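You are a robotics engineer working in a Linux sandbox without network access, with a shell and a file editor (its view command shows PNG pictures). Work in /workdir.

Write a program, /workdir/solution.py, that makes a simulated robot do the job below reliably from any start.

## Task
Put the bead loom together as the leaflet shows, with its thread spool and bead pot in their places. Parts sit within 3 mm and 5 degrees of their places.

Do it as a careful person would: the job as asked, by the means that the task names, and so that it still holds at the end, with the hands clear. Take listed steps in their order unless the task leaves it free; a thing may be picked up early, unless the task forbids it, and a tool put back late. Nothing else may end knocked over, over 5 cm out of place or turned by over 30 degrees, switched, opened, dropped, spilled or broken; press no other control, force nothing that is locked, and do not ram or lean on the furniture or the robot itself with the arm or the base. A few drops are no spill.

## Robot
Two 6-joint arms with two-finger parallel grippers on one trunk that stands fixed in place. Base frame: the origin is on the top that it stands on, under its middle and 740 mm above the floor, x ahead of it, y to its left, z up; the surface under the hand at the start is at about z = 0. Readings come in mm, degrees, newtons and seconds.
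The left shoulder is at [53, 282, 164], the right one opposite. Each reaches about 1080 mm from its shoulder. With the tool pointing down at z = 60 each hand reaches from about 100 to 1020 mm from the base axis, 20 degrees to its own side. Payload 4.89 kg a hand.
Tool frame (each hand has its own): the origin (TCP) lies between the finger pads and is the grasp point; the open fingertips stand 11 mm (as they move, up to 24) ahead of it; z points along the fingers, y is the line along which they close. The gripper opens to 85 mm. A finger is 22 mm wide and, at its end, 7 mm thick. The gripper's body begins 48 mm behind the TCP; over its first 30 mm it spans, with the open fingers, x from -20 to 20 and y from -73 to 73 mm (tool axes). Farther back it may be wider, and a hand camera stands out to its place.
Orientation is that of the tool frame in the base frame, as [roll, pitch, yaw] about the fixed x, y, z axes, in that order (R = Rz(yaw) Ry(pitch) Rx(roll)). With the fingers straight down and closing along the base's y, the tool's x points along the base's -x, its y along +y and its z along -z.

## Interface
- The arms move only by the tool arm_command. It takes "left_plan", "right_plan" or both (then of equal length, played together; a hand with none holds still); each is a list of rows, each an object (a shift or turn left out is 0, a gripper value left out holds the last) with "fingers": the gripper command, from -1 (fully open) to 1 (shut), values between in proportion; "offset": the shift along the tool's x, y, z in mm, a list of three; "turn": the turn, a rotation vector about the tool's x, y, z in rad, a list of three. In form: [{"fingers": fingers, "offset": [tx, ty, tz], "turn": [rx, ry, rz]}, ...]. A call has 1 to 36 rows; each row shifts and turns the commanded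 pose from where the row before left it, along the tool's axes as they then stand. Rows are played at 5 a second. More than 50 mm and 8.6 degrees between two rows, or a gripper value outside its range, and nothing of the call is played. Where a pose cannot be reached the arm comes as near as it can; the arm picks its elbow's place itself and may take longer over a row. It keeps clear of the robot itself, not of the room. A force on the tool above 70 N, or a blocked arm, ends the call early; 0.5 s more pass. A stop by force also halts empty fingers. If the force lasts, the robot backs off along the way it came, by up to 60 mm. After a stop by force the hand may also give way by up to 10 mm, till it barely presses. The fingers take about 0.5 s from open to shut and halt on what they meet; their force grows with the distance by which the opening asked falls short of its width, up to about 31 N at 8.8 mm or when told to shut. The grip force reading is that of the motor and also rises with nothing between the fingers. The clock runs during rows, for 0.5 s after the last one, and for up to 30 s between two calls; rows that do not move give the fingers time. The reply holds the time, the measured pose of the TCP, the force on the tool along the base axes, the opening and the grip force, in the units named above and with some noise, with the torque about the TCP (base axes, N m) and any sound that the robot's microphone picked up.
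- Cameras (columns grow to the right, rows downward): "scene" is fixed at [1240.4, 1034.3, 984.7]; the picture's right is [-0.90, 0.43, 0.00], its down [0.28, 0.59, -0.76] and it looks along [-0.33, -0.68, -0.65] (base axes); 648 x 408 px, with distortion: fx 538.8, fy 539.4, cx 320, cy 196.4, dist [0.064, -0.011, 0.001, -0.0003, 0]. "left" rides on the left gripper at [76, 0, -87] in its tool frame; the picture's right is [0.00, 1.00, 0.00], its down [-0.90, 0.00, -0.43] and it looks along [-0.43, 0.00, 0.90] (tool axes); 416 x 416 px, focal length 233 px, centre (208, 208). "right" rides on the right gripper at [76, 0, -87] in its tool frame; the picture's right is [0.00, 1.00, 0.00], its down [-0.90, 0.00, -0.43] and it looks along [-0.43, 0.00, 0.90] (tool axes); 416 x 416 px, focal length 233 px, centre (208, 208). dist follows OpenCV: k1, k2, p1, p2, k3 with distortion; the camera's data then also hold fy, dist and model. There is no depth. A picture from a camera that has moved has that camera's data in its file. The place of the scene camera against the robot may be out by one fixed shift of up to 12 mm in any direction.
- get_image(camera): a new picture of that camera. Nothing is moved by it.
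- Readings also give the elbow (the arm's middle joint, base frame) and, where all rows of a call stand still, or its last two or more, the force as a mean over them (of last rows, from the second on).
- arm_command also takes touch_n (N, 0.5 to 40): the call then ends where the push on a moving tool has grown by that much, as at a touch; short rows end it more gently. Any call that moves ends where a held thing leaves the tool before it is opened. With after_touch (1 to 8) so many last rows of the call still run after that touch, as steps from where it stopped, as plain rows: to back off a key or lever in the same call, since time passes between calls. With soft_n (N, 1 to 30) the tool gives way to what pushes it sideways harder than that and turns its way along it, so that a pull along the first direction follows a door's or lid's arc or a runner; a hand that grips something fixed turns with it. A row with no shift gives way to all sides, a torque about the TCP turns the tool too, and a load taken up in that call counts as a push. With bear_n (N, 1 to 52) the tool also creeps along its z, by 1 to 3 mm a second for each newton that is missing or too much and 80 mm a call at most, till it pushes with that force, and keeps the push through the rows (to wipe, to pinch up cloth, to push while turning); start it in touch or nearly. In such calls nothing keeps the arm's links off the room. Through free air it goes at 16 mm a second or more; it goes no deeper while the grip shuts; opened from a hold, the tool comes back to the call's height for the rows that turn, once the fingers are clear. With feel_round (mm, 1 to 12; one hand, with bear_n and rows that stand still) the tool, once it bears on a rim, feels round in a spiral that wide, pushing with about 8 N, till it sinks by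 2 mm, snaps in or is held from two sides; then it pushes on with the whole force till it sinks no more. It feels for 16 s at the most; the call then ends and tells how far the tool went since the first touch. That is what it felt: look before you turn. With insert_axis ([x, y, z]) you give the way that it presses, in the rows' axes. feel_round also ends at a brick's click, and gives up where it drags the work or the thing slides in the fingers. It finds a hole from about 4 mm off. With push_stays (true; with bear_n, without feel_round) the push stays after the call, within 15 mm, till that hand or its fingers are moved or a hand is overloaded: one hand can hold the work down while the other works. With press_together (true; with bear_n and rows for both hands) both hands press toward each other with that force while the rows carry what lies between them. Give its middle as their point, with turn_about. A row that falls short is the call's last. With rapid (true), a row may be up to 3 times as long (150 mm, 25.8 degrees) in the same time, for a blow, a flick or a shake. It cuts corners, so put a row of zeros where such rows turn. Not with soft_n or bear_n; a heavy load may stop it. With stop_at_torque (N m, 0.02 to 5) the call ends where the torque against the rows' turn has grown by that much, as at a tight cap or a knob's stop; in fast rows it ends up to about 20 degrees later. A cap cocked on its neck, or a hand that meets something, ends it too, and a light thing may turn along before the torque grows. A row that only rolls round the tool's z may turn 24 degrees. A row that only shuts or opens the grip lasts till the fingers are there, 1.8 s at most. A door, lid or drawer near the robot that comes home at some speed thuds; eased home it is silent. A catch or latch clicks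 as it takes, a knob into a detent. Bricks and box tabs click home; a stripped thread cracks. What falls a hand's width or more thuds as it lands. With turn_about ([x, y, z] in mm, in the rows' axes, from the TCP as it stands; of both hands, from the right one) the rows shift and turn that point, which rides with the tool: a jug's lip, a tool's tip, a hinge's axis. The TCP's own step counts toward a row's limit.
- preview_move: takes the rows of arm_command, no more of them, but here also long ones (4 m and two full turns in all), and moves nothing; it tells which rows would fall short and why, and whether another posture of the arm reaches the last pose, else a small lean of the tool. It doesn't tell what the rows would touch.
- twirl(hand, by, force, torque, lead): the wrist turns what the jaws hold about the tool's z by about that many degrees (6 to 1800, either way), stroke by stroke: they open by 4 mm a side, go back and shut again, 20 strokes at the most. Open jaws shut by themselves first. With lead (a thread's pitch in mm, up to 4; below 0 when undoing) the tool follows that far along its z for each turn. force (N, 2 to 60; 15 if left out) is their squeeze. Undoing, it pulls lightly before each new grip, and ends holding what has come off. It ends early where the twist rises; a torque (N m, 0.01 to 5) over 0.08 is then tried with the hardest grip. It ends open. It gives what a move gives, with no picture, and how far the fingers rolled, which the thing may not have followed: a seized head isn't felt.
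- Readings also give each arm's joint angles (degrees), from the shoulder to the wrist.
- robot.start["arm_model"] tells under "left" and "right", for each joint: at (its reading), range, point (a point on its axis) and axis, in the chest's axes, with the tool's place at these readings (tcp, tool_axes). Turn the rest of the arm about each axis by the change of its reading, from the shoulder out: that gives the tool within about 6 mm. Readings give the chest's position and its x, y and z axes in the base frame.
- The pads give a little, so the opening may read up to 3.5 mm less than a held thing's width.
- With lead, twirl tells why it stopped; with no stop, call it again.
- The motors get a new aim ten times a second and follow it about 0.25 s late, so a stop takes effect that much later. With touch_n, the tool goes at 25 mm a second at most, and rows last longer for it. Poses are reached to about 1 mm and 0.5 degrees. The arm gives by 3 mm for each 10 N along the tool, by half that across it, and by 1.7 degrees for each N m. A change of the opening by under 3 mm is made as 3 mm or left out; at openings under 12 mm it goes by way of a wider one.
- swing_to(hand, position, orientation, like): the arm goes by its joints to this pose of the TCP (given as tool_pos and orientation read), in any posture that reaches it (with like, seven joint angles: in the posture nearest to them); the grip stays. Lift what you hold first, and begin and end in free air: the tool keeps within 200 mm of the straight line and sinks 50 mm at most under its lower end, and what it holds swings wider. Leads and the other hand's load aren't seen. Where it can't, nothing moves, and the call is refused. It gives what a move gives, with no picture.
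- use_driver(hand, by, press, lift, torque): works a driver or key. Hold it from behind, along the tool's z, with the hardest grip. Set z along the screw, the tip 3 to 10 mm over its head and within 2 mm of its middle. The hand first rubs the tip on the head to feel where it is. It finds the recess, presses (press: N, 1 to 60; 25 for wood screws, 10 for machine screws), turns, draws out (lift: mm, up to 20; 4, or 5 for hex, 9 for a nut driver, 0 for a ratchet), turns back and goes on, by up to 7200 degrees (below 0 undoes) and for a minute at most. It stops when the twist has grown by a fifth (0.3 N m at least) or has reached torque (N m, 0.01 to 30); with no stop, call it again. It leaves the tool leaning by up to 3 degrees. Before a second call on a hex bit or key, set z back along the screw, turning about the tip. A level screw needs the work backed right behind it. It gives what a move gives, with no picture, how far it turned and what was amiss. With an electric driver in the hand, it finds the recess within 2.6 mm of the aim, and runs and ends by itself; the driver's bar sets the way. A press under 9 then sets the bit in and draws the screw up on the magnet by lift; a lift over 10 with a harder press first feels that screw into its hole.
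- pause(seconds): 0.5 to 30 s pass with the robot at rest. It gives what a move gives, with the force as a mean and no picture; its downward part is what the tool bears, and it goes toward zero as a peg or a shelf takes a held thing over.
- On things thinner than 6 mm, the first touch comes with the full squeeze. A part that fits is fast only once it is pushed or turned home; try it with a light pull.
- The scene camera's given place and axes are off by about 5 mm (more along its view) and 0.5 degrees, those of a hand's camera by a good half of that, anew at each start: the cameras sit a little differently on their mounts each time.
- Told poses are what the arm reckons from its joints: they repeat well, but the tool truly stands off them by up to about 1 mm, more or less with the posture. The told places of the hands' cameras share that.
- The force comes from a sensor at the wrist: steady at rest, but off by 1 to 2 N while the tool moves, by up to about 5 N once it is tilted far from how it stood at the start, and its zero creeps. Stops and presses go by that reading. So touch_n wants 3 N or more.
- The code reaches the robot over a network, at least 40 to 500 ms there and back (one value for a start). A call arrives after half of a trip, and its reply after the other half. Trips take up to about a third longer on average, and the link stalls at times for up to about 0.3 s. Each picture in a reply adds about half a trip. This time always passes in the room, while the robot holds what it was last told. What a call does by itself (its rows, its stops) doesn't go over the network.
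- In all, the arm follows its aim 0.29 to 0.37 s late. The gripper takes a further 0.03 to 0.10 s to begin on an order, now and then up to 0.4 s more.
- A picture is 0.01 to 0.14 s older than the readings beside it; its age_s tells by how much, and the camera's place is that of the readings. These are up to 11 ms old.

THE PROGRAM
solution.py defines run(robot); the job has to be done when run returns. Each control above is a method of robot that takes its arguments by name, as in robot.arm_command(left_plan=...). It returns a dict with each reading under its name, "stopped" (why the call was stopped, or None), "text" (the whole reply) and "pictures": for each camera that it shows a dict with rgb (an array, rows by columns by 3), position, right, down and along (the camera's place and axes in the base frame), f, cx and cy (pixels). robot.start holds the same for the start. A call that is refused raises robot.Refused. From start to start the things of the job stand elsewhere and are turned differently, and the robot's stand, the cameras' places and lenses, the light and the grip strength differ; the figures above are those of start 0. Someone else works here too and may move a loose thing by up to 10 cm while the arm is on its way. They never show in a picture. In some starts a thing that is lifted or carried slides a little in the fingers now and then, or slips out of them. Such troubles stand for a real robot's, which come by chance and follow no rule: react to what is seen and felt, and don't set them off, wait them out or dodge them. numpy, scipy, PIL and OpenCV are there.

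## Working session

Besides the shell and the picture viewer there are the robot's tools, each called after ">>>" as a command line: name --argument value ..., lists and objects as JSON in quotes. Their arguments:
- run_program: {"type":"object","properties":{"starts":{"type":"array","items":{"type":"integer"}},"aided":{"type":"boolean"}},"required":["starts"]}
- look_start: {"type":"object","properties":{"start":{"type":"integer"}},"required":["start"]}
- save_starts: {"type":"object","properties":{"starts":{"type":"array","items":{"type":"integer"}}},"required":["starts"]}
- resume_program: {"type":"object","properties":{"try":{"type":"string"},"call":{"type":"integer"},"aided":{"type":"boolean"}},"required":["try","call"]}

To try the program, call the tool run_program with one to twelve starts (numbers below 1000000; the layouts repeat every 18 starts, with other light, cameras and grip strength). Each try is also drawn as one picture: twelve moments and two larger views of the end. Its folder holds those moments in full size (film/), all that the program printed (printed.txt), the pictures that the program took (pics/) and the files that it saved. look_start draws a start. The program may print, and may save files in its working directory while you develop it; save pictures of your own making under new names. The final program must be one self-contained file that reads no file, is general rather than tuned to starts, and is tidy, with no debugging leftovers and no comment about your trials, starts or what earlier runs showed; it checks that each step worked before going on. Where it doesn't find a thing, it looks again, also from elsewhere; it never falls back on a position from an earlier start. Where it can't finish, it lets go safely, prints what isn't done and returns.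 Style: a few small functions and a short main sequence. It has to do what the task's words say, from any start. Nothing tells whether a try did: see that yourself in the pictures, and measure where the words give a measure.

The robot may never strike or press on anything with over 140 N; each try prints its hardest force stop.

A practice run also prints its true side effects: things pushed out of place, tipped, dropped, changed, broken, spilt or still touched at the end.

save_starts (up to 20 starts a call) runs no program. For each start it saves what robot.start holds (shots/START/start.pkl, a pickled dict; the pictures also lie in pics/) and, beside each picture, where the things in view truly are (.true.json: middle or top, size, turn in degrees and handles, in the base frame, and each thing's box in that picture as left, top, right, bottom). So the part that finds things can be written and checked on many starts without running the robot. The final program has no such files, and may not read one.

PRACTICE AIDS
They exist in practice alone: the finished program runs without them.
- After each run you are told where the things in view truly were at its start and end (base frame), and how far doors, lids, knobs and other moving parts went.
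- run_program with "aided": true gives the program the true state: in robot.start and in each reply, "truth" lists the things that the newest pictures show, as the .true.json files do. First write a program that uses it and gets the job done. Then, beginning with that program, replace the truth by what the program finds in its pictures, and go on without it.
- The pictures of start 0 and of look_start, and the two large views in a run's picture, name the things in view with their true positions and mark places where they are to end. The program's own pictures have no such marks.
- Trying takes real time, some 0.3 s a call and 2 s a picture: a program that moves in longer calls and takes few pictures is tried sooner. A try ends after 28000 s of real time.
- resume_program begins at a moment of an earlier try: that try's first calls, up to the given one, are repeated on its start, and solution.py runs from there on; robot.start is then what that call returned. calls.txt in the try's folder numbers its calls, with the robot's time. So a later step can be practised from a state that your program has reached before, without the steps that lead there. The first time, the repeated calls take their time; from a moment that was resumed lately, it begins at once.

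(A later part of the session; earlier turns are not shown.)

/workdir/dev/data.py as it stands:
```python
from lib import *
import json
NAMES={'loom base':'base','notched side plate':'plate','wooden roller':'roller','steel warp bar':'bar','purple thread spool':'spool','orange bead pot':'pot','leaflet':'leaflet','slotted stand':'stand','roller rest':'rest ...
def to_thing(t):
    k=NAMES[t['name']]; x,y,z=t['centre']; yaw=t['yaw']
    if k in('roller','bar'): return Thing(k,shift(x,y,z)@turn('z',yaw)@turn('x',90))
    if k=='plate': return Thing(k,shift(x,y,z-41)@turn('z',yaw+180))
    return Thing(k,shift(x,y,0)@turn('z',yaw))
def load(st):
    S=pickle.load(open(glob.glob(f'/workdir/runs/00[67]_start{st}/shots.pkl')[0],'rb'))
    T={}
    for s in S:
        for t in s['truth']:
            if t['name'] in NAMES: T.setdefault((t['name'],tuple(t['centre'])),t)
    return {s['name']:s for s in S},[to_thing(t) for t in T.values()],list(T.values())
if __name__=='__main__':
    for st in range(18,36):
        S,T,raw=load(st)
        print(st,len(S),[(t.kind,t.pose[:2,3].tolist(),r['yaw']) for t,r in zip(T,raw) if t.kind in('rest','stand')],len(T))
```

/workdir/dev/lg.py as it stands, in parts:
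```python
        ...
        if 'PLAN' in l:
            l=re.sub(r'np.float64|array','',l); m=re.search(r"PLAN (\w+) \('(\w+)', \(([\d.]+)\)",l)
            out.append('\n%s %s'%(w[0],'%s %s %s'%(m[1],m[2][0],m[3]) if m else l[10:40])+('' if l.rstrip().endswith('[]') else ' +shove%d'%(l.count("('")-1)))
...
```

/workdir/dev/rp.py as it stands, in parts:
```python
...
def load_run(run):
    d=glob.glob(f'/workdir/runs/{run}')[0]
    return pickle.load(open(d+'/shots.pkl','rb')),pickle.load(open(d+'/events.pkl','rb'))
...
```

```bash
cd /workdir; dev/lg.py '027*'; grep -h -E "FORCED|SETBACK|PLAN|ASIDE|AUDIT (before|aim)" runs/027_start201/log.txt | sed 's/np.float64//g; s/array//g' | cut -c1-230 | head -60
```

```text
===== 027_start200 
286 [survey ] | 296 plate r 0.3 <317 SETBACK the plate slipped out of the fingers> | 363 [survey ] | 373 plate r 0.3 f9.3 h-0.3 | 426 plate r 1.6 +shove1 | 446 plate r 1.6 <464 SETBACK the plate slipped out of the fingers> | 590 [survey plate:1.0,-1.4,-0.4/-0.3t90] | 601 plate r 4.1 h0.7 | 649 plate l 16.6 +shove1 | 715 plate l 14.1 [grip plate:0.9,0.8,0.5/-0.8t90] [aiming plate:0.5,0.8,0.9/131.8t89!!] [aiming plate:0.1,0.5,1.4/124.6t89!!] h1.4 [released plate:0.8,1.0,0.0/-0.1t90] | 749 plate r 3.0 <760 SETBACK the plate slipped out of the fingers> | 799 [survey plate:0.6,-1.3,0.0/0.1t90 plate:0.7,-1.5,0.0/-0.6t90] | 802 plate l 5.2 [grip plate:-0.9,-0.5,0.0/-0.4t90] f11.0 h1.1 | 873 plate r 13.4 [grip plate:0.2,-1.9,0.0/-0.2t90] [aiming plate:1.0,-0.9,-0.0/-0.3t90] [aiming plate:0.5,-1.2,-0.1/-0.3t90] h0.3 [released plate:0.6,-1.2,0.0/-0.7t90] | 904 plate l 8.7 [grip plate:0.2,0.9,0.0/-0.2t90] f11.4 h1.0 | 934 spool r 0.3 <945 SETBACK the spool slipped out of the fingers> | 998 [survey spool:0.2,-1.9,-1.0/0.0t90] | 1045 spool r 7.2 [grip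 spool:-0.5,-2.0,-0.1/0.0t90] [aiming spool:0.2,-1.0,-0.7/0.0t90] [aiming spool:-0.1,-0.9,-0.5/0.0t90] h-1.0 [released spool:-0.3,-1.6,1.0/0.0t90] | 1082 spool r 6.6 +shove1 | 1112 spool r 6.6 [grip spool:0.7,-0.5,1.0/0.0t90] f31.1 h1.2 | 1150 pot l 0.3 <1163 SETBACK the pot slipped out of the fingers> | 1233 [survey ] | 1237 pot l 0.3 h-0.2 | 1282 roller l 1.3 h0.8 | 1313 roller l 8.9 +shove1 | 1346 roller l 8.9 h0.3 | 1376 bar l 3.7 h0.6 | 1416 bar l 8.0 h0.8 | 1530 [survey ] <1534 END>
===== 027_start201 
297 [survey ] | 300 plate r 0.3 <323 SETBACK the plate slipped out of the fingers> | 414 [survey MISSING ['plate']] | 499 [survey MISSING ['plate']] | 632 [survey MISSING ['plate']] | 635 plate r 0.0 [grip MISSING ['plate']] <658 SETBACK the plate slipped out of the fingers> | 751 [survey MISSING ['plate']] | 839 [survey MISSING ['plate']] | 958 [survey MISSING ['plate']] | 967 plate r 0.0 [grip MISSING ['plate']] [aiming MISSING ['plate']] [aiming MISSING ['plate']] h-0.1 [released MISSING ['plate']] | 1004 plate r 0.6 [grip MISSING ['plate']] <1016 SETBACK the plate slipped out of the fingers> | 1089 [survey plate:-1.0,-0.9,0.0/0.1t90 MISSING ['plate']] | 1182 [survey plate:-1.1,-1.0,0.0/0.1t90 MISSING ['plate']] | 1296 [survey plate:-1.0,-1.1,0.0/-0.0t90 MISSING ['plate']] | 1299 plate r 0.8 [grip MISSING ['plate']] <1320 SETBACK the plate slipped out of the fingers> | 1394 [survey plate:-1.2,-1.1,0.0/-0.1t90 MISSING ['plate']] | 1491 [survey plate:-1.2,-1.5,0.0/-0.2t90 MISSING ['plate']] | 1604 [survey plate:-1.1,-1.5,0.0/-0.1t90 MISSING ['plate']] | 1607 plate r 0.3 [grip MISSING ['plate']] [aiming MISSING ['plate']] [aiming MISSING ['plate']] f12.2 h3.1 [released MISSING ['plate']] | 1688 [survey plate:-1.3,-1.6,0.0/-0.2t90 plate:63.3,80.6,23.9/-74.2t90!!] | 1691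 plate r 8.7 +shove2 | 1713 plate r 8.7 +shove1 | 1732 plate r 8.7 [grip plate:0.5,-2.1,0.0/0.1t90] | 1740 plate r 11.6 [grip plate:-0.6,-1.2,0.0/-0.0t90] | 1751 plate r 11.5 +shove1 | 1789 plate r 8.8 [grip plate:-0.6,-1.3,0.0/0.1t90] <1801 SETBACK the plate slipped out of the fingers> | 1848 [survey plate:-0.2,-1.0,0.0/-0.1t90 MISSING ['plate']] | 1915 [survey plate:-0.1,-1.0,0.0/-0.1t90 MISSING ['plate']] | 2006 [survey plate:-0.0,-0.9,0.0/-0.2t90 MISSING ['plate']] | 2012 plate r 8.8 [grip plate:0.2,-1.5,0.0/0.3t90 MISSING ['plate']] [aiming MISSING ['plate']] [aiming MISSING ['plate']] h1.5 [released MISSING ['plate']] | 2052 plate r 0.1 [grip MISSING ['plate']] [aiming MISSING ['plate']] [aiming MISSING ['plate']] f12.2 h0.4 [released MISSING ['plate']] [pinch MISSING ['plate']] [shoved MISSING ['plate']] [pinch MISSING ['plate']] [shoved MISSING ['plate']] | 2174 [survey MISSING ['plate']] | 2239 [survey MISSING ['plate']] | 2324 [survey MISSING ['plate']] | 2373 [survey MISSING ['plate']] | 2426 [survey MISSING ['plate']] | 2504 [survey MISSING ['plate']] | 2566 [survey MISSING ['plate']] | 2632 [survey MISSING ['plate']] | 2714 [survey MISSING ['plate']] <2724 END>
===== 027_start202 
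271 [survey ] | 281 plate r 0.3 <307 SETBACK the plate slipped out of the fingers> | 394 [survey plate:-0.5,-0.8,-0.0/-0.9t90] | 403 plate r 0.3 <418 SETBACK the plate slipped out of the fingers> | 461 [survey plate:-0.3,0.1,-0.0/-0.5t90] | 466 plate r 0.3 [aiming plate:-1.0,0.1,16.0/0.4t11!!] [aiming plate:-0.5,-0.9,16.3/0.4t11!!] h23.0 [aiming plate:-1.1,-0.6,16.4/-0.2t11!!] [aiming plate:-0.1,0.1,16.8/-0.3t10!!] h20.8 <507 SETBACK the plate does not go in> | 566 [survey plate:-0.5,0.1,-0.0/-0.5t90] | 577 plate r 0.0 h0.2 | 606 plate r 3.1 <621 SETBACK the plate slipped out of the fingers> | 748 [survey plate:-0.4,-0.3,-0.0/-0.6t90 plate:-0.0,-0.7,-0.6/-0.9t90] | 753 plate r 2.7 <774 SETBACK the plate slipped out of the fingers> | 896 [survey plate:-1.1,-0.9,-0.0/-0.5t90 plate:-0.5,-1.0,-0.1/-0.9t90 MISSING ['plate']] | 1051 [survey plate:-0.8,-0.8,-0.0/-0.6t90 plate:-0.5,-1.1,-0.2/-0.7t90 MISSING ['plate']] | 1186 [survey plate:-0.6,-0.8,-0.0/-0.7t90 plate:-0.4,-1.0,-0.2/-0.7t90 MISSING ['plate']] | 1194 plate l 8.7 +shove2 [pinch MISSING ['plate']] [shoved MISSING ['plate']] | 1230 plate l 8.7 +shove1 [pinch MISSING ['plate']] [shoved MISSING ['plate']] | 1256 plate l 8.7 [grip plate:-0.9,-2.3,-0.0/-0.4t90 MISSING ['plate']] [aiming MISSING ['plate']] [aiming MISSING ['plate']] f7.0 h0.2 [released MISSING ['plate']] | 1304 plate l 18.2 [grip plate:-0.9,-0.5,0.6/-1.0t90 MISSING ['plate']] [aiming plate:-2.7,-2.2,3.8/2.1t89!! MISSING ['plate']] [aiming plate:-2.6,-1.8,3.0/-57.7t90!! MISSING ['plate']] h3.9 [released plate:-0.7,-1.8,0.0/-0.2t90 MISSING ['plate']] | 1384 [survey plate:-0.6,-0.4,0.0/-0.4t90 MISSING ['plate']] | 1465 [survey plate:-0.5,-0.2,0.0/-0.4t90 MISSING ['plate']] | 1548 [survey plate:-0.5,-0.0,0.0/-0.4t90 MISSING ['plate']] | 1557 plate r 5.2 +shove1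 [pinch MISSING ['plate']] [shoved MISSING ['plate']] | 1599 plate r 5.2 [grip plate:-0.2,-0.0,0.0/-0.4t90 MISSING ['plate']] [aiming MISSING ['plate']] [aiming MISSING ['plate']] f12.0 h0.6 [released MISSING ['plate']] [pinch MISSING ['plate']] [shoved leaflet:-5.1,-6.9,0.0/0.7!! MISSING ['plate']] [pinch MISSING ['plate']] [shoved MISSING ['plate']] | 1694 [survey MISSING ['plate']] | 1733 [survey MISSING ['plate']] | 1781 [survey MISSING ['plate']] | 1829 [survey MISSING ['plate']] | 1873 [survey MISSING ['plate']] | 1941 [survey MISSING ['plate']] | 1992 [survey MISSING ['plate']] | 2039 [survey MISSING ['plate']] | 2089 [survey MISSING ['plate']] <2097 END>
===== 027_start203 
282 [survey ] | 293 plate r 0.3 <311 SETBACK the plate slipped out of the fingers> | 370 [survey plate:0.6,1.2,-2.5/-0.7t105] | 380 plate r 0.3 <398 SETBACK the plate slipped out of the fingers> | 449 [survey plate:-0.2,0.9,-0.4/-0.6t105 plate:-1.0,1.2,-0.0/-5.9t90] | 452 plate r 0.3 <468 SETBACK the plate slipped out of the fingers> | 582 [survey plate:-0.5,0.9,-0.4/-0.5t105 plate:-1.4,1.1,-0.0/-6.9t90!! plate:-1.0,1.5,-1.2/-0.1t13] | 594 plate r 0.1 [grip plate:-1.3,1.5,-0.8/0.0t13] f9.3 h-1.1 | 631 plate r 1.4 <648 SETBACK the plate slipped out of the fingers> | 716 [survey plate:-0.2,2.2,-0.4/-0.4t105 plate:-0.7,1.1,-0.0/-6.1t90!! plate:-1.2,0.8,-2.0/0.8t90] | 726 plate r 5.2 +shove2 | 759 plate r 5.2 +shove1 | 789 plate r 5.2 [grip plate:-4.7,0.0,-0.0/-6.0t90!!] h15.5 <808 is_down 0.53 [(0.), (0.)]> [aiming plate:-0.3,0.3,5.2/0.5!!] [aiming plate:-0.1,0.9,5.3/-0.1!!] h5.0 <822 SETBACK the plate does not go in> | 876 [survey plate:-0.6,1.5,-0.4/-0.6t105 plate:-1.3,0.0,0.0/-0.3t90] | 884 plate l 0.0 [aiming base:0.0,-5.2,0.0/-0.4!!] f11.5 h-0.7 | 925 plate r 10.3 [grip plate:1.0,0.1,-0.4/-0.2t105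] f10.6 h1.2 | 959 plate r 13.3 [grip plate:0.4,-1.4,0.0/-0.6t90] h2.5 | 986 plate r 0.8 f13.1 h1.1 | 1029 spool l 0.0 <1040 SETBACK the spool slipped out of the fingers> | 1107 [survey ] | 1114 spool l 0.0 f30.4 h0.6 | 1157 pot l 0.2 <1174 SETBACK the pot slipped out of the fingers> | 1225 [survey pot:5.5,-16.2,-0.9/0.0t70!!] | 1235 pot l 6.0 [grip pot:4.1,-16.0,-0.0/0.0t70!!] [aiming pot:17.7,-5.4,-3.7/0.0t79!!] [aiming pot:17.9,-4.4,-4.0/0.0t79!!] h-1.5 [released pot:-0.6,0.1,-0.0/0.0t90] | 1267 pot l 5.7 [grip pot:-2.2,-0.9,-0.0/0.0t90] f8.5 h3.2 | 1341 [survey ] | 1348 roller l 1.3 +shove1 | 1398 roller l 1.3 h1.5 | 1425 roller l 4.5 h0.2 | 1472 bar l 3.7 h0.3 | 1507 bar l 8.2 h0.8 | 1612 [survey ] <1617 END>
===== 027_start204 
284 [survey ] | 295 plate r 0.3 <322 SETBACK the plate slipped out of the fingers> | 418 [survey plate:0.6,0.2,0.4/54.5t90!!] | 427 plate r 0.3 <446 SETBACK the plate slipped out of the fingers> | 510 [survey plate:0.5,0.2,0.3/88.3t90!! plate:1.3,0.0,0.0/0.3t90 plate:0.8,-0.1,0.7/-0.0t13] | 517 plate r 2.0 <538 SETBACK the plate slipped out of the fingers> | 648 [survey plate:0.5,0.2,0.2/116.0t90!! plate:0.8,0.2,0.0/0.0t90 plate:0.9,-0.5,0.4/-0.8t13 MISSING ['plate']] | 781 [survey plate:0.8,0.1,-0.1/117.9t90!! plate:0.9,0.1,0.0/0.1t90 plate:0.9,-0.4,0.0/-0.5t13 MISSING ['plate']] | 946 [survey plate:0.8,0.1,-0.2/92.5t90!! plate:0.9,-0.0,0.0/0.1t90 plate:1.0,-0.6,0.2/-0.2t13 MISSING ['plate']] | 952 plate r 0.2 [grip plate:0.4,-1.0,-0.2/-0.4t13 MISSING ['plate']] <969 SETBACK the plate slipped out of the fingers> | 1056 [survey plate:0.7,0.2,-0.2/101.3t90!! plate:0.9,0.1,0.0/0.1t90 plate:0.6,-0.8,0.0/-0.2t90 plate:0.5,-0.6,-1.2/-0.4t106] | 1064 plate r 9.3 +shove1 | 1092 plate r 9.3 [grip plate:-0.9,-0.5,0.0/0.2t90] h-0.3 | 1141 plate r 6.7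 [grip plate:0.8,-1.1,0.2/-158.4t90!!] [aiming plate:-0.3,1.4,-0.7/63.4t89!!] [aiming plate:-0.4,1.3,-1.3/67.8t89!!] h-0.4 [released plate:0.3,0.1,0.0/0.5t90] | 1178 plate r 6.5 +shove1 | 1206 plate r 6.5 [grip plate:1.5,-2.1,0.0/0.4t90] h2.8 | 1254 plate r 16.1 +shove2 | 1301 plate r 14.6 [grip plate:1.7,0.3,-0.1/-0.2t106] [aiming plate:-0.4,-2.2,-0.2/-0.2t92] [aiming plate:-1.0,-2.3,0.3/-0.2t92] h16.2 [released plate:1.5,-0.4,-8.0/-0.8t79!!] | 1362 [survey plate:1.4,-0.6,0.0/0.6t90 plate:1.3,0.1,-0.8/-0.1t79] | 1366 plate r 7.9 +shove1 | 1402 plate r 7.9 [grip plate:0.8,-0.4,-0.4/-0.1t79] f12.6 h2.0 | 1440 plate r 15.2 [grip plate:1.9,0.1,0.0/-0.2t90] [aiming plate:0.0,-0.7,-1.6/-15.4t90!!] [aiming plate:0.2,-0.6,-1.9/-76.9t90!!] h-1.0 [released plate:0.5,-1.1,0.0/-0.6t90] | 1480 plate r 9.0 [grip plate:0.9,-0.3,0.0/-0.3t90] [aiming plate:0.2,-0.5,0.6/-1.0t91] [aiming plate:0.5,0.0,-0.2/53.1t90!!] h0.4 [released plate:0.4,-0.1,0.0/0.3t90] | 1505 plate l 6.2 [grip plate:-0.7,0.6,0.0/0.3t90] f13.1 h4.4 | 1597 [survey ] | 1604 spool r 0.0 <1618 SETBACK the spool slipped out of the fingers> | 1658 [survey spool:1.3,0.2,1.0/0.0t90] | 1661 spool r 7.5 [grip spool:1.2,-0.3,1.0/0.0t90] [aiming spool:-1.2,-0.2,0.2/0.0t179] [aiming spool:-1.1,-0.1,0.9/0.0t180] f30.8 h0.7 [released spool:0.5,-0.3,-0.0/0.0t180] | 1693 pot l 0.7 <1703 SETBACK the pot slipped out of the fingers> | 1747 [survey spool:0.4,0.4,-0.0/0.0t180] | 1752 pot r 0.0 [grip pot:0.2,4.0,-7.6/0.0!!] [aiming pot:4.3,0.2,-6.9/0.0!!] [aiming pot:3.3,0.3,-6.4/0.0!!] h1.3 | 1782 roller r 7.0 h2.4 | 1811 roller l 16.7 +shove1 | 1848 roller l 16.7 h-0.2 | 1874 bar l 4.1 h0.7 | 1902 bar l 7.7 +shove1 | 1931 bar l 7.7 h0.9 | 2014 [survey spool:0.5,0.6,0.0/0.0t180] <2019 END>
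===== 027_start205 
286 [survey ] | 292 plate r 0.3 <308 SETBACK the plate slipped out of the fingers> | 392 [survey ] | 400 plate r 0.0 f3.3 h2.7 | 453 plate r 0.3 <464 SETBACK the plate slipped out of the fingers> | 594 [survey plate:-1.7,1.2,0.2/-0.2t90 plate:-0.2,1.2,1.4/0.5t14] | 600 plate r 2.5 <620 SETBACK the plate slipped out of the fingers> | 752 [survey plate:-1.0,0.0,-0.7/-0.4t90 plate:-1.0,0.2,-1.0/0.5t76 plate:-1.2,0.0,0.3/0.1t14] | 755 plate r 0.2 [grip plate:-1.6,0.6,-1.2/-0.5t14] f10.3 h-0.6 | 820 plate r 9.3 [grip plate:-0.4,0.1,0.4/-0.2t90] h0.2 | 854 plate r 0.0 f12.8 h1.2 | 908 plate r 15.3 [grip plate:-1.8,0.5,-0.5/0.5t76] <921 SETBACK the plate slipped out of the fingers> | 1002 [survey plate:-2.1,0.7,0.0/26.8t90!!] | 1024 plate r 5.8 [grip plate:-2.5,-0.1,0.0/27.1t90!!] [aiming plate:-1.6,0.2,-0.1/-153.0t90!!] [aiming plate:-1.9,0.3,0.4/-49.2t89!!] h0.1 [released plate:-2.2,0.7,0.0/0.1t90] | 1055 plate r 5.5 +shove1 | 1075 plate r 5.5 [grip plate:-0.1,-0.2,0.0/-0.0t90] f13.8 h1.6 | 1115 spool r 1.0 <1120 SETBACK the spool is not where it should be> | 1186 [survey ] | 1194 spool r 0.0 <1210 SETBACK the spool slipped out of the fingers> | 1270 [survey ] | 1277 spool r 0.0 f32.9 h0.9 | 1317 pot r 0.0 <1328 SETBACK the pot slipped out of the fingers> | 1395 [survey ] | 1398 pot r 0.0 h1.0 | 1445 roller l 1.3 +shove1 | 1476 roller l 1.3 h-0.1 | 1507 roller l 6.9 h-0.3 | 1542 bar l 4.6 h0.4 | 1576 bar l 7.2 h1.6 | 1668 [survey ] <1671 END>
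===== 027_start206 
315 [survey ] | 318 plate r 0.3 <339 SETBACK the plate slipped out of the fingers> | 450 [survey plate:-0.5,0.5,-0.9/-0.5t101] | 452 plate r 0.3 <476 SETBACK the plate slipped out of the fingers> | 585 [survey plate:-0.5,-0.1,-0.4/0.3t101 plate:0.5,0.4,-0.8/-0.2t11] | 596 plate r 0.1 [grip plate:4.6,2.1,1.8/-0.4t11!!] [aiming plate:-4.3,0.5,2.6/-0.2t3!!] f12.4 h4.2 | 748 [survey plate:-1.7,-0.5,-0.4/-0.1t101] | 756 plate r 0.3 <777 SETBACK the plate slipped out of the fingers> | 905 [survey plate:-1.4,0.0,0.6/0.0t99 plate:-16.3,-1.7,-0.5/70.3t67!! plate:-0.9,-0.3,0.1/0.9t14] | 913 plate r 4.7 [grip plate:-0.2,-0.3,1.6/0.1t14] <931 SETBACK the plate slipped out of the fingers> | 1082 [survey plate:-0.2,-0.4,0.6/-0.6t99 plate:0.3,-0.9,-0.4/0.4t90 plate:-0.2,0.2,2.2/-0.0t86] | 1088 plate l 14.6 +shove1 | 1124 plate l 14.6 [grip plate:-0.6,-0.4,0.8/-0.1t86] | 1139 plate l 10.7 [grip plate:-1.0,-0.1,1.4/0.4t86] f3.1 h0.6 | 1217 plate r 14.7 +shove1 | 1259 plate r 12.2 [grip plate:0.3,0.9,0.6/-0.4t99] h-0.2 | 1292 plate r 2.3 h0.5 | 1322 plate r 14.7 [grip plate:-1.3,1.4,-0.1/0.8t90] [aiming plate:-0.9,0.4,2.3/0.4t90] [aiming plate:-0.7,0.0,2.5/-72.8t90!!] h2.7 [released plate:-0.3,-0.8,0.0/-0.3t90] | 1348 plate r 5.5 [grip plate:0.9,-0.4,0.0/-0.2t90] f10.6 h0.0 | 1387 spool r 1.0 <1398 SETBACK the spool slipped out of the fingers> | 1476 [survey ] | 1484 spool r 1.0 h0.8 | 1525 pot l 1.8 <1537 SETBACK the pot slipped out of the fingers> | 1597 [survey ] | 1605 pot l 1.9 h1.1 | 1639 roller l 1.3 h0.9 | 1667 roller l 5.0 +shove1 | 1697 roller l 5.0 h0.1 | 1720 bar l 3.7 h-0.5 | 1743 bar l 5.7 h0.8 | 1850 [survey ] <1855 END>
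===== 027_start207 
290 [survey MISSING ['bar']] | 381 [survey ] | 390 plate r 0.3 <406 SETBACK the plate slipped out of the fingers> | 453 [survey plate:0.7,1.5,-0.7/-0.8t105] | 459 plate r 0.3 <476 SETBACK the plate slipped out of the fingers> | 601 [survey plate:-0.5,0.8,-0.7/-0.3t105 plate:-0.1,0.7,-1.3/-0.2t41 plate:-0.4,1.3,-0.8/-0.1t14] | 608 plate r 2.0 f10.1 h-1.0 | 643 plate r 4.0 [grip plate:1.1,-0.0,1.5/0.3t40] f12.3 h0.9 | 679 plate r 1.9 [grip plate:-1.9,0.2,-0.2/0.1t13] f9.7 h-0.3 | 724 plate r 13.1 +shove2 | 752 plate r 13.1 +shove1 | 777 plate r 13.1 [grip plate:0.0,0.8,2.3/-0.1t105] f10.1 h-0.9 | 815 spool r 0.0 <827 SETBACK the spool slipped out of the fingers> | 885 [survey spool:-0.9,0.7,1.0/0.0t90] | 894 spool r 6.0 [grip spool:2.2,1.3,1.0/0.0t90] [aiming spool:-0.3,0.4,-2.2/0.0t179] [aiming spool:0.0,0.2,-2.8/0.0t180] f27.0 h-2.6 [released spool:0.0,1.3,0.0/0.0t180] | 931 pot r 2.3 f8.3 h1.2 | 971 roller l 3.0 h0.6 | 1016 roller l 5.4 +shove1 | 1054 roller l 5.4 h0.9 | 1088 bar l 3.7 h-0.2 | 1122 bar l 4.1 h0.4 | 1226 [survey spool:-0.3,0.6,0.0/0.0t180] <1231 END>
 300 ==== PLAN plate ('right', (0.3), ([ 928.6, -315.8,    5. ]), ([ 885.1, -158.9,    8. ]), ([-0., -0., -1.]), ([-0.,  0., -1.])) []
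 310 AUDIT before grip plate:-0.2,-0.6,-0.0/-0.0
 322 FORCED DROP plate [ 866.3 -181.2  102.    -0.1   -0.2   60. ]
 323 SETBACK the plate slipped out of the fingers
 635 ==== PLAN plate ('right', (0.0), ([ 902.4, -277.5,    5. ]), ([ 885. , -159.1,    8. ]), ([-0., -0., -1.]), ([-0.,  0., -1.])) []
 646 AUDIT before grip plate:-0.0,-0.6,-0.0/-0.1 MISSING ['plate']
 657 FORCED DROP plate [ 884.4 -163.9   44.2   -0.1    0.1   83.5]
 658 SETBACK the plate slipped out of the fingers
 967 ==== PLAN plate ('right', (0.0), ([ 882.3, -162.7,   19.7]), ([ 885. , -159.2,    8. ]), ([-0., -0., -1.]), ([-0.,  0., -1.])) []
 980 AUDIT before grip plate:-0.4,-1.5,-1.4/-0.9 MISSING ['plate']
 987 AUDIT aiming plate:-0.4,-1.9,-0.8/0.0 base:-0.7,-0.6,0.0/0.1 MISSING ['plate']
 989 AUDIT aiming plate:0.1,-1.5,-0.1/-0.5 base:-0.5,-0.6,0.0/0.1 MISSING ['plate']
1004 ==== PLAN plate ('right', (0.6), ([ 954. , -353.9,    5. ]), ([ 800.7, -159.7,    8. ]), ([ 0.1,  0.1, -1. ]), ([ 0. , -0.2, -1. ])) []
1010 AUDIT before grip plate:-0.5,-0.7,-0.0/-0.1 MISSING ['plate']
1015 FORCED DROP plate [ 952.  -352.3   54.7   -0.2    0.3 -146.4]
1016 SETBACK the plate slipped out of the fingers
1299 ==== PLAN plate ('right', (0.8), ([ 979.8, -391.8,    5. ]), ([ 801.1, -159.4,    8. ]), ([ 0.1,  0.1, -1. ]), ([ 0. , -0.2, -1. ])) []
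1313 AUDIT before grip plate:-0.4,-1.1,-0.0/-0.1 MISSING ['plate']
1318 FORCED DROP plate [ 971.  -390.1   81.6    0.1    0.2 -146.3]
1320 SETBACK the plate slipped out of the fingers
1607 ==== PLAN plate ('right', (0.3), ([ 966.3, -394.3,   15.1]), ([ 801.1, -159.5,    8. ]), ([ 0.1,  0.1, -1. ]), ([ 0. , -0.2, -1. ])) []
1620 AUDIT before grip plate:-0.8,-1.1,1.8/0.0 MISSING ['plate']
1637 AUDIT aiming plate:-0.6,2.0,1.5/0.3t3 base:0.0,-0.7,0.0/0.1 MISSING ['plate']
1639 AUDIT aiming plate:-0.2,1.8,1.8/0.3t3 base:-0.4,-0.8,0.0/0.3 MISSING ['plate']
1691 ==== PLAN plate ('right', (8.7), ([ 918.7, -425.7,    6. ]), ([884.,  64.,   8.]), ([ 0.4,  0.5, -0.8]), ([ 0.8, -0. , -0.6])) [('left', ([404. , 504.2])), ('right', ([ 407.3, -514.8]))]
1697 AUDIT before pinch leaflet:-0.7,-0.8,0.0/-0.1
1713 ==== PLAN plate ('right', (8.7), ([ 918.7, -425.7,    6. ]), ([884.,  64.,   8.]), ([ 0.4,  0.5, -0.8]), ([ 0.8, -0. , -0.6])) [('right', ([ 407.3, -514.8]))]
1716 AUDIT before pinch leaflet:-2.0,0.3,0.0/-0.1
1732 ==== PLAN plate ('right', (8.7), ([ 918.7, -425.7,    6. ]), ([884.,  64.,   8.]), ([ 0.4,  0.5, -0.8]), ([ 0.8, -0. , -0.6])) []
1736 AUDIT before grip plate:0.5,-2.1,0.0/0.1t90
1740 ==== PLAN plate ('right', (11.6), ([ 853.5, -389.3,    6. ]), ([800. ,  64.2,   8. ]), ([ 0.2,  0.5, -0.9]), ([ 0.9, -0. , -0.5])) []
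1743 AUDIT before grip plate:-0.6,-1.2,0.0/-0.0t90
1751 ==== PLAN plate ('right', (11.5), ([ 840.8, -382.1,    6. ]), ([ 790., -405.,    0.]), ([ 0.2,  0.6, -0.8]), ([ 0.6,  0.5, -0.6])) [('right', ([557.3, 215.2]))]
1757 AUDIT before pinch leaflet:0.3,-0.5,0.0/-0.1
1789 ==== PLAN plate ('right', (8.8), ([ 840.8, -382.1,    6. ]), ([655., -90.,   0.]), ([ 0.2,  0.6, -0.8]), ([ 0.3,  0.7, -0.6])) []
1795 AUDIT before grip plate:-0.6,-1.3,0.0/0.1t90
1801 SETBACK the plate slipped out of the fingers
2012 ==== PLAN plate ('right', (8.8), ([ 722.4, -325.9,    6. ]), ([ 725., -540.,    0.]), ([-0.2,  0.6, -0.8]), ([ 0.7,  0.3, -0.6])) []
2026 AUDIT before grip plate:0.2,-1.5,0.0/0.3t90 MISSING ['plate']
2041 AUDIT aiming plate:0.3,-0.1,1.7/-0.4 MISSING ['plate']
2043 AUDIT aiming plate:0.4,-0.2,1.4/-0.0 MISSING ['plate']
2052 ==== PLAN plate ('right', (0.1), ([ 724.7, -540.3,    0. ]), ([800. ,  64.4,   8. ]), ([ 0., -0., -1.]), ([-0., -0., -1.])) []
2057 AUDIT before grip plate:-0.9,0.5,0.0/-0.3 MISSING ['plate']
2069 AUDIT aiming plate:0.3,1.0,0.1/0.1 base:-0.6,-2.9,0.0/-0.2 MISSING ['plate']
2071 AUDIT aiming plate:-0.1,1.2,0.9/-0.4 base:-0.7,-4.0,0.0/-0.2 MISSING ['plate']
2095 AUDIT before pinch leaflet:0.4,-1.4,0.0/-0.1 MISSING ['plate']
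2117 AUDIT before pinch leaflet:0.9,0.4,0.0/0.1 MISSING ['plate']
```

```bash
cd /workdir; grep -B2 -A4 "FORCED" runs/027_start202/log.txt | cut -c1-200 | tail -34; grep -B2 -A4 -m1 "FORCED" runs/027_start201/log.txt | cut -c1-200; python3 - <<'EOF'
import sys; sys.path.insert(0,'dev')
from rp import *
for r in ('027_start201','027_start202'):
    S,E=load_run(r); last=None
    for i,s in enumerate(S):
        far=[np.round(t['centre']) for t in s['truth'] or [] if t['name']=='notched side plate' and (t['centre'][2]<0 or t['centre'][0]>1030)]
        if far and str(far)!=last: print(r,i,far); last=str(far)
EOF
```

```text
 305 right 110.8 49 {} [ 817.7 -115.   161. ] 11.9 [0.4, -0.8, -0.3] 
 305 right 111.9 2 {} [ 821.9 -114.8  148.5] 11.9 [-0.2, 0.1, -0.5] 
 305 FORCED DROP plate [ 822.5 -129.8   80.    -0.4    0.    90.4]
 306 right 113.8 6 {} [ 816.3 -104.8  157.7] 37.1 [-0.2, -0.3, -0.6] 
 307 right 115.1 2 {} [ 816.3 -104.9  157.7] 0.0 [0.0, -0.6, -0.4] 
 307 SETBACK the plate slipped out of the fingers
 307 right 116.5 2 {} [ 816.3 -104.9  157.7] 11.9 [0.2, -0.7, -0.5] 
--
 415 right 211.1 10 {} [ 907.3 -344.8  109.7] 11.9 [0.5, -0.6, -0.4] 
 416 right 212.2 2 {} [ 903.5 -345.4  124. ] 11.9 [0.4, -0.4, -0.7] 
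 416 FORCED DROP plate [ 917.4 -340.8   55.4   -0.1   -0.3 -162.2]
 417 right 214.1 6 {} [ 904.4 -317.4  131.7] 37.1 [0.1, -1.0, 0.1] 
 418 right 215.4 2 {} [ 904.4 -317.4  131.7] 0.0 [0.3, -0.7, -0.1] 
 418 SETBACK the plate slipped out of the fingers
 418 right 216.8 2 {} [ 904.4 -317.4  131.7] 11.9 [-0.1, -1.1, -0.1] 
--
 619 right 471.5 17 {} [820.5  75.4 164.7] 11.9 [0.7, -2.1, -0.7] 
 620 right 472.6 2 {} [827.7  77.9 138.3] 11.9 [0.2, -1.1, -0.3] 
 620 FORCED DROP plate [827.8  97.6  70.6   0.1   0.1 -90. ]
 621 right 474.5 6 {} [836.4  88.2 148. ] 37.4 [0.7, -1.7, -1.0] 
 621 right 475.8 2 {} [836.4  88.1 148. ] 0.0 [0.5, -1.6, -0.9] 
 621 SETBACK the plate slipped out of the fingers
 622 right 477.1 2 {} [836.4  88.1 147.9] 11.9 [0.6, -1.4, -0.9] 
--
 770 right 581.5 10 {} [ 887.1 -303.6  108.9] 11.9 [0.8, -0.7, -0.4] 
 773 right 583.2 5 {} [ 878.7 -303.3  142.4] 11.9 [0.6, -1.3, -1.4] 
 773 FORCED DROP plate [ 897.4 -297.5   74.7    0.3    0.  -161.8]
 773 right 585.1 6 {} [ 894.8 -292.4  152.5] 37.4 [-0.1, -1.4, -0.7] 
 774 right 586.4 2 {} [ 894.8 -292.4  152.4] 0.0 [-0.1, -1.4, -0.7] 
 774 SETBACK the plate slipped out of the fingers
 774 right 587.8 2 {} [ 894.8 -292.4  152.4] 11.9 [-0.4, -0.9, -0.7] 
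 320 right 105.3 41 {} [ 875.3 -180.5  173.5] 12.0 [-0.8, -0.6, 0.3] 
 322 right 107.0 41 {} [ 873.6 -168.4  170.6] 12.0 [0.4, -0.3, -0.5] 
 322 FORCED DROP plate [ 866.3 -181.2  102.    -0.1   -0.2   60. ]
 322 right 109.0 6 {} [ 873.7 -168.7  179.2] 36.8 [-0.2, -0.5, 0.7] 
 323 right 110.3 2 {} [ 874.2 -169.2  179. ] 0.0 [-0.2, -1.1, 0.9] 
 323 SETBACK the plate slipped out of the fingers
 323 right 111.6 2 {} [ 874.2 -169.2  179. ] 12.0 [-0.3, -1.1, 0.8] 
027_start201 15 [array([1299., -318., -699.])]
027_start202 84 [array([1683., -251., -699.])]
```

```bash
cd /workdir && cat dev/build.sh && dev/build.sh final && wc solution.py && grep -n -i -E "note\(|audit|truth|force2|open\(|pickle|start [0-9]|trial" solution.py; awk 'length>120' solution.py | wc -l; cat dev/chk.py
```

```text
#!/bin/bash
# build.sh dev|final
cd /workdir
if [ "$1" = dev ]; then cat src/*.py dev/z.py > solution.py
else cat src/*.py | grep -v -E '^\s*(note|audit)\(' > solution.py; fi
python3 -c "import ast;ast.parse(open('/workdir/solution.py').read())"; wc -l solution.py
1802 solution.py
 1802 10978 88615 solution.py
831:            trials = nudged(self.kind, poses[:, None], steps @ spread.T)
832:            scores = self.scores(trials.reshape(-1, 4, 4)).reshape(trials.shape[:2])
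833:            poses, scores = trials[np.arange(len(poses)), scores.argmax(1)], scores.max(1)
842:        trial = replace(self.model, pose=pose)
843:        share = fit({trial: spread}, self.views, self.others)[trial]
844:        return share + 0.5 * self.scores(trial.pose[None])[0], trial.pose
0
# reads lines "start: bx by yaw | plates x y z yaw ... " 
import sys,re,numpy as np
for line in open(sys.argv[1]):
    if not line.strip(): continue
    name,rest=line.split(':',1); g=[[list(map(float,t.split())) for t in grp.split(',')] for grp in rest.split('|')]
    (b,),pl,ro,ba,(sp,),(po,)=g
    a=np.radians(b[2]); R=np.array([[np.cos(a),np.sin(a)],[-np.sin(a),np.cos(a)]])
    loc=lambda p:R@(np.array(p[:2])-b[:2]); wrap=lambda d,m:(d+m/2)%m-m/2
    e=[];t=[];seen=set()
    for p in pl:
        q=loc(p); s=np.sign(q); seen.add(('p',*s)); e.append(np.linalg.norm([*(q-s*[112,42]),p[2]-49])); t.append(abs(wrap(p[3]-b[2]-(0 if s[0]>0 else 180),360)))
    for k,grp,x,z in(('r',ro,126,56),('b',ba,95.5,83)):
        for p in grp:
            q=loc(p); seen.add((k,np.sign(q[0]))); e.append(np.linalg.norm([abs(q[0])-x,q[1],p[2]-z])); t.append(abs(wrap(p[3]-b[2],180)))
    e.append(np.linalg.norm([*(loc(sp)-[-36,0]),sp[2]-39])); e.append(np.linalg.norm([*(loc(po)-[36,0]),po[2]-30]))
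    print(name,'seats',len(seen),'worst mm %.1f'%max(e),'worst deg %.0f'%max(t),np.round(e,1))
```

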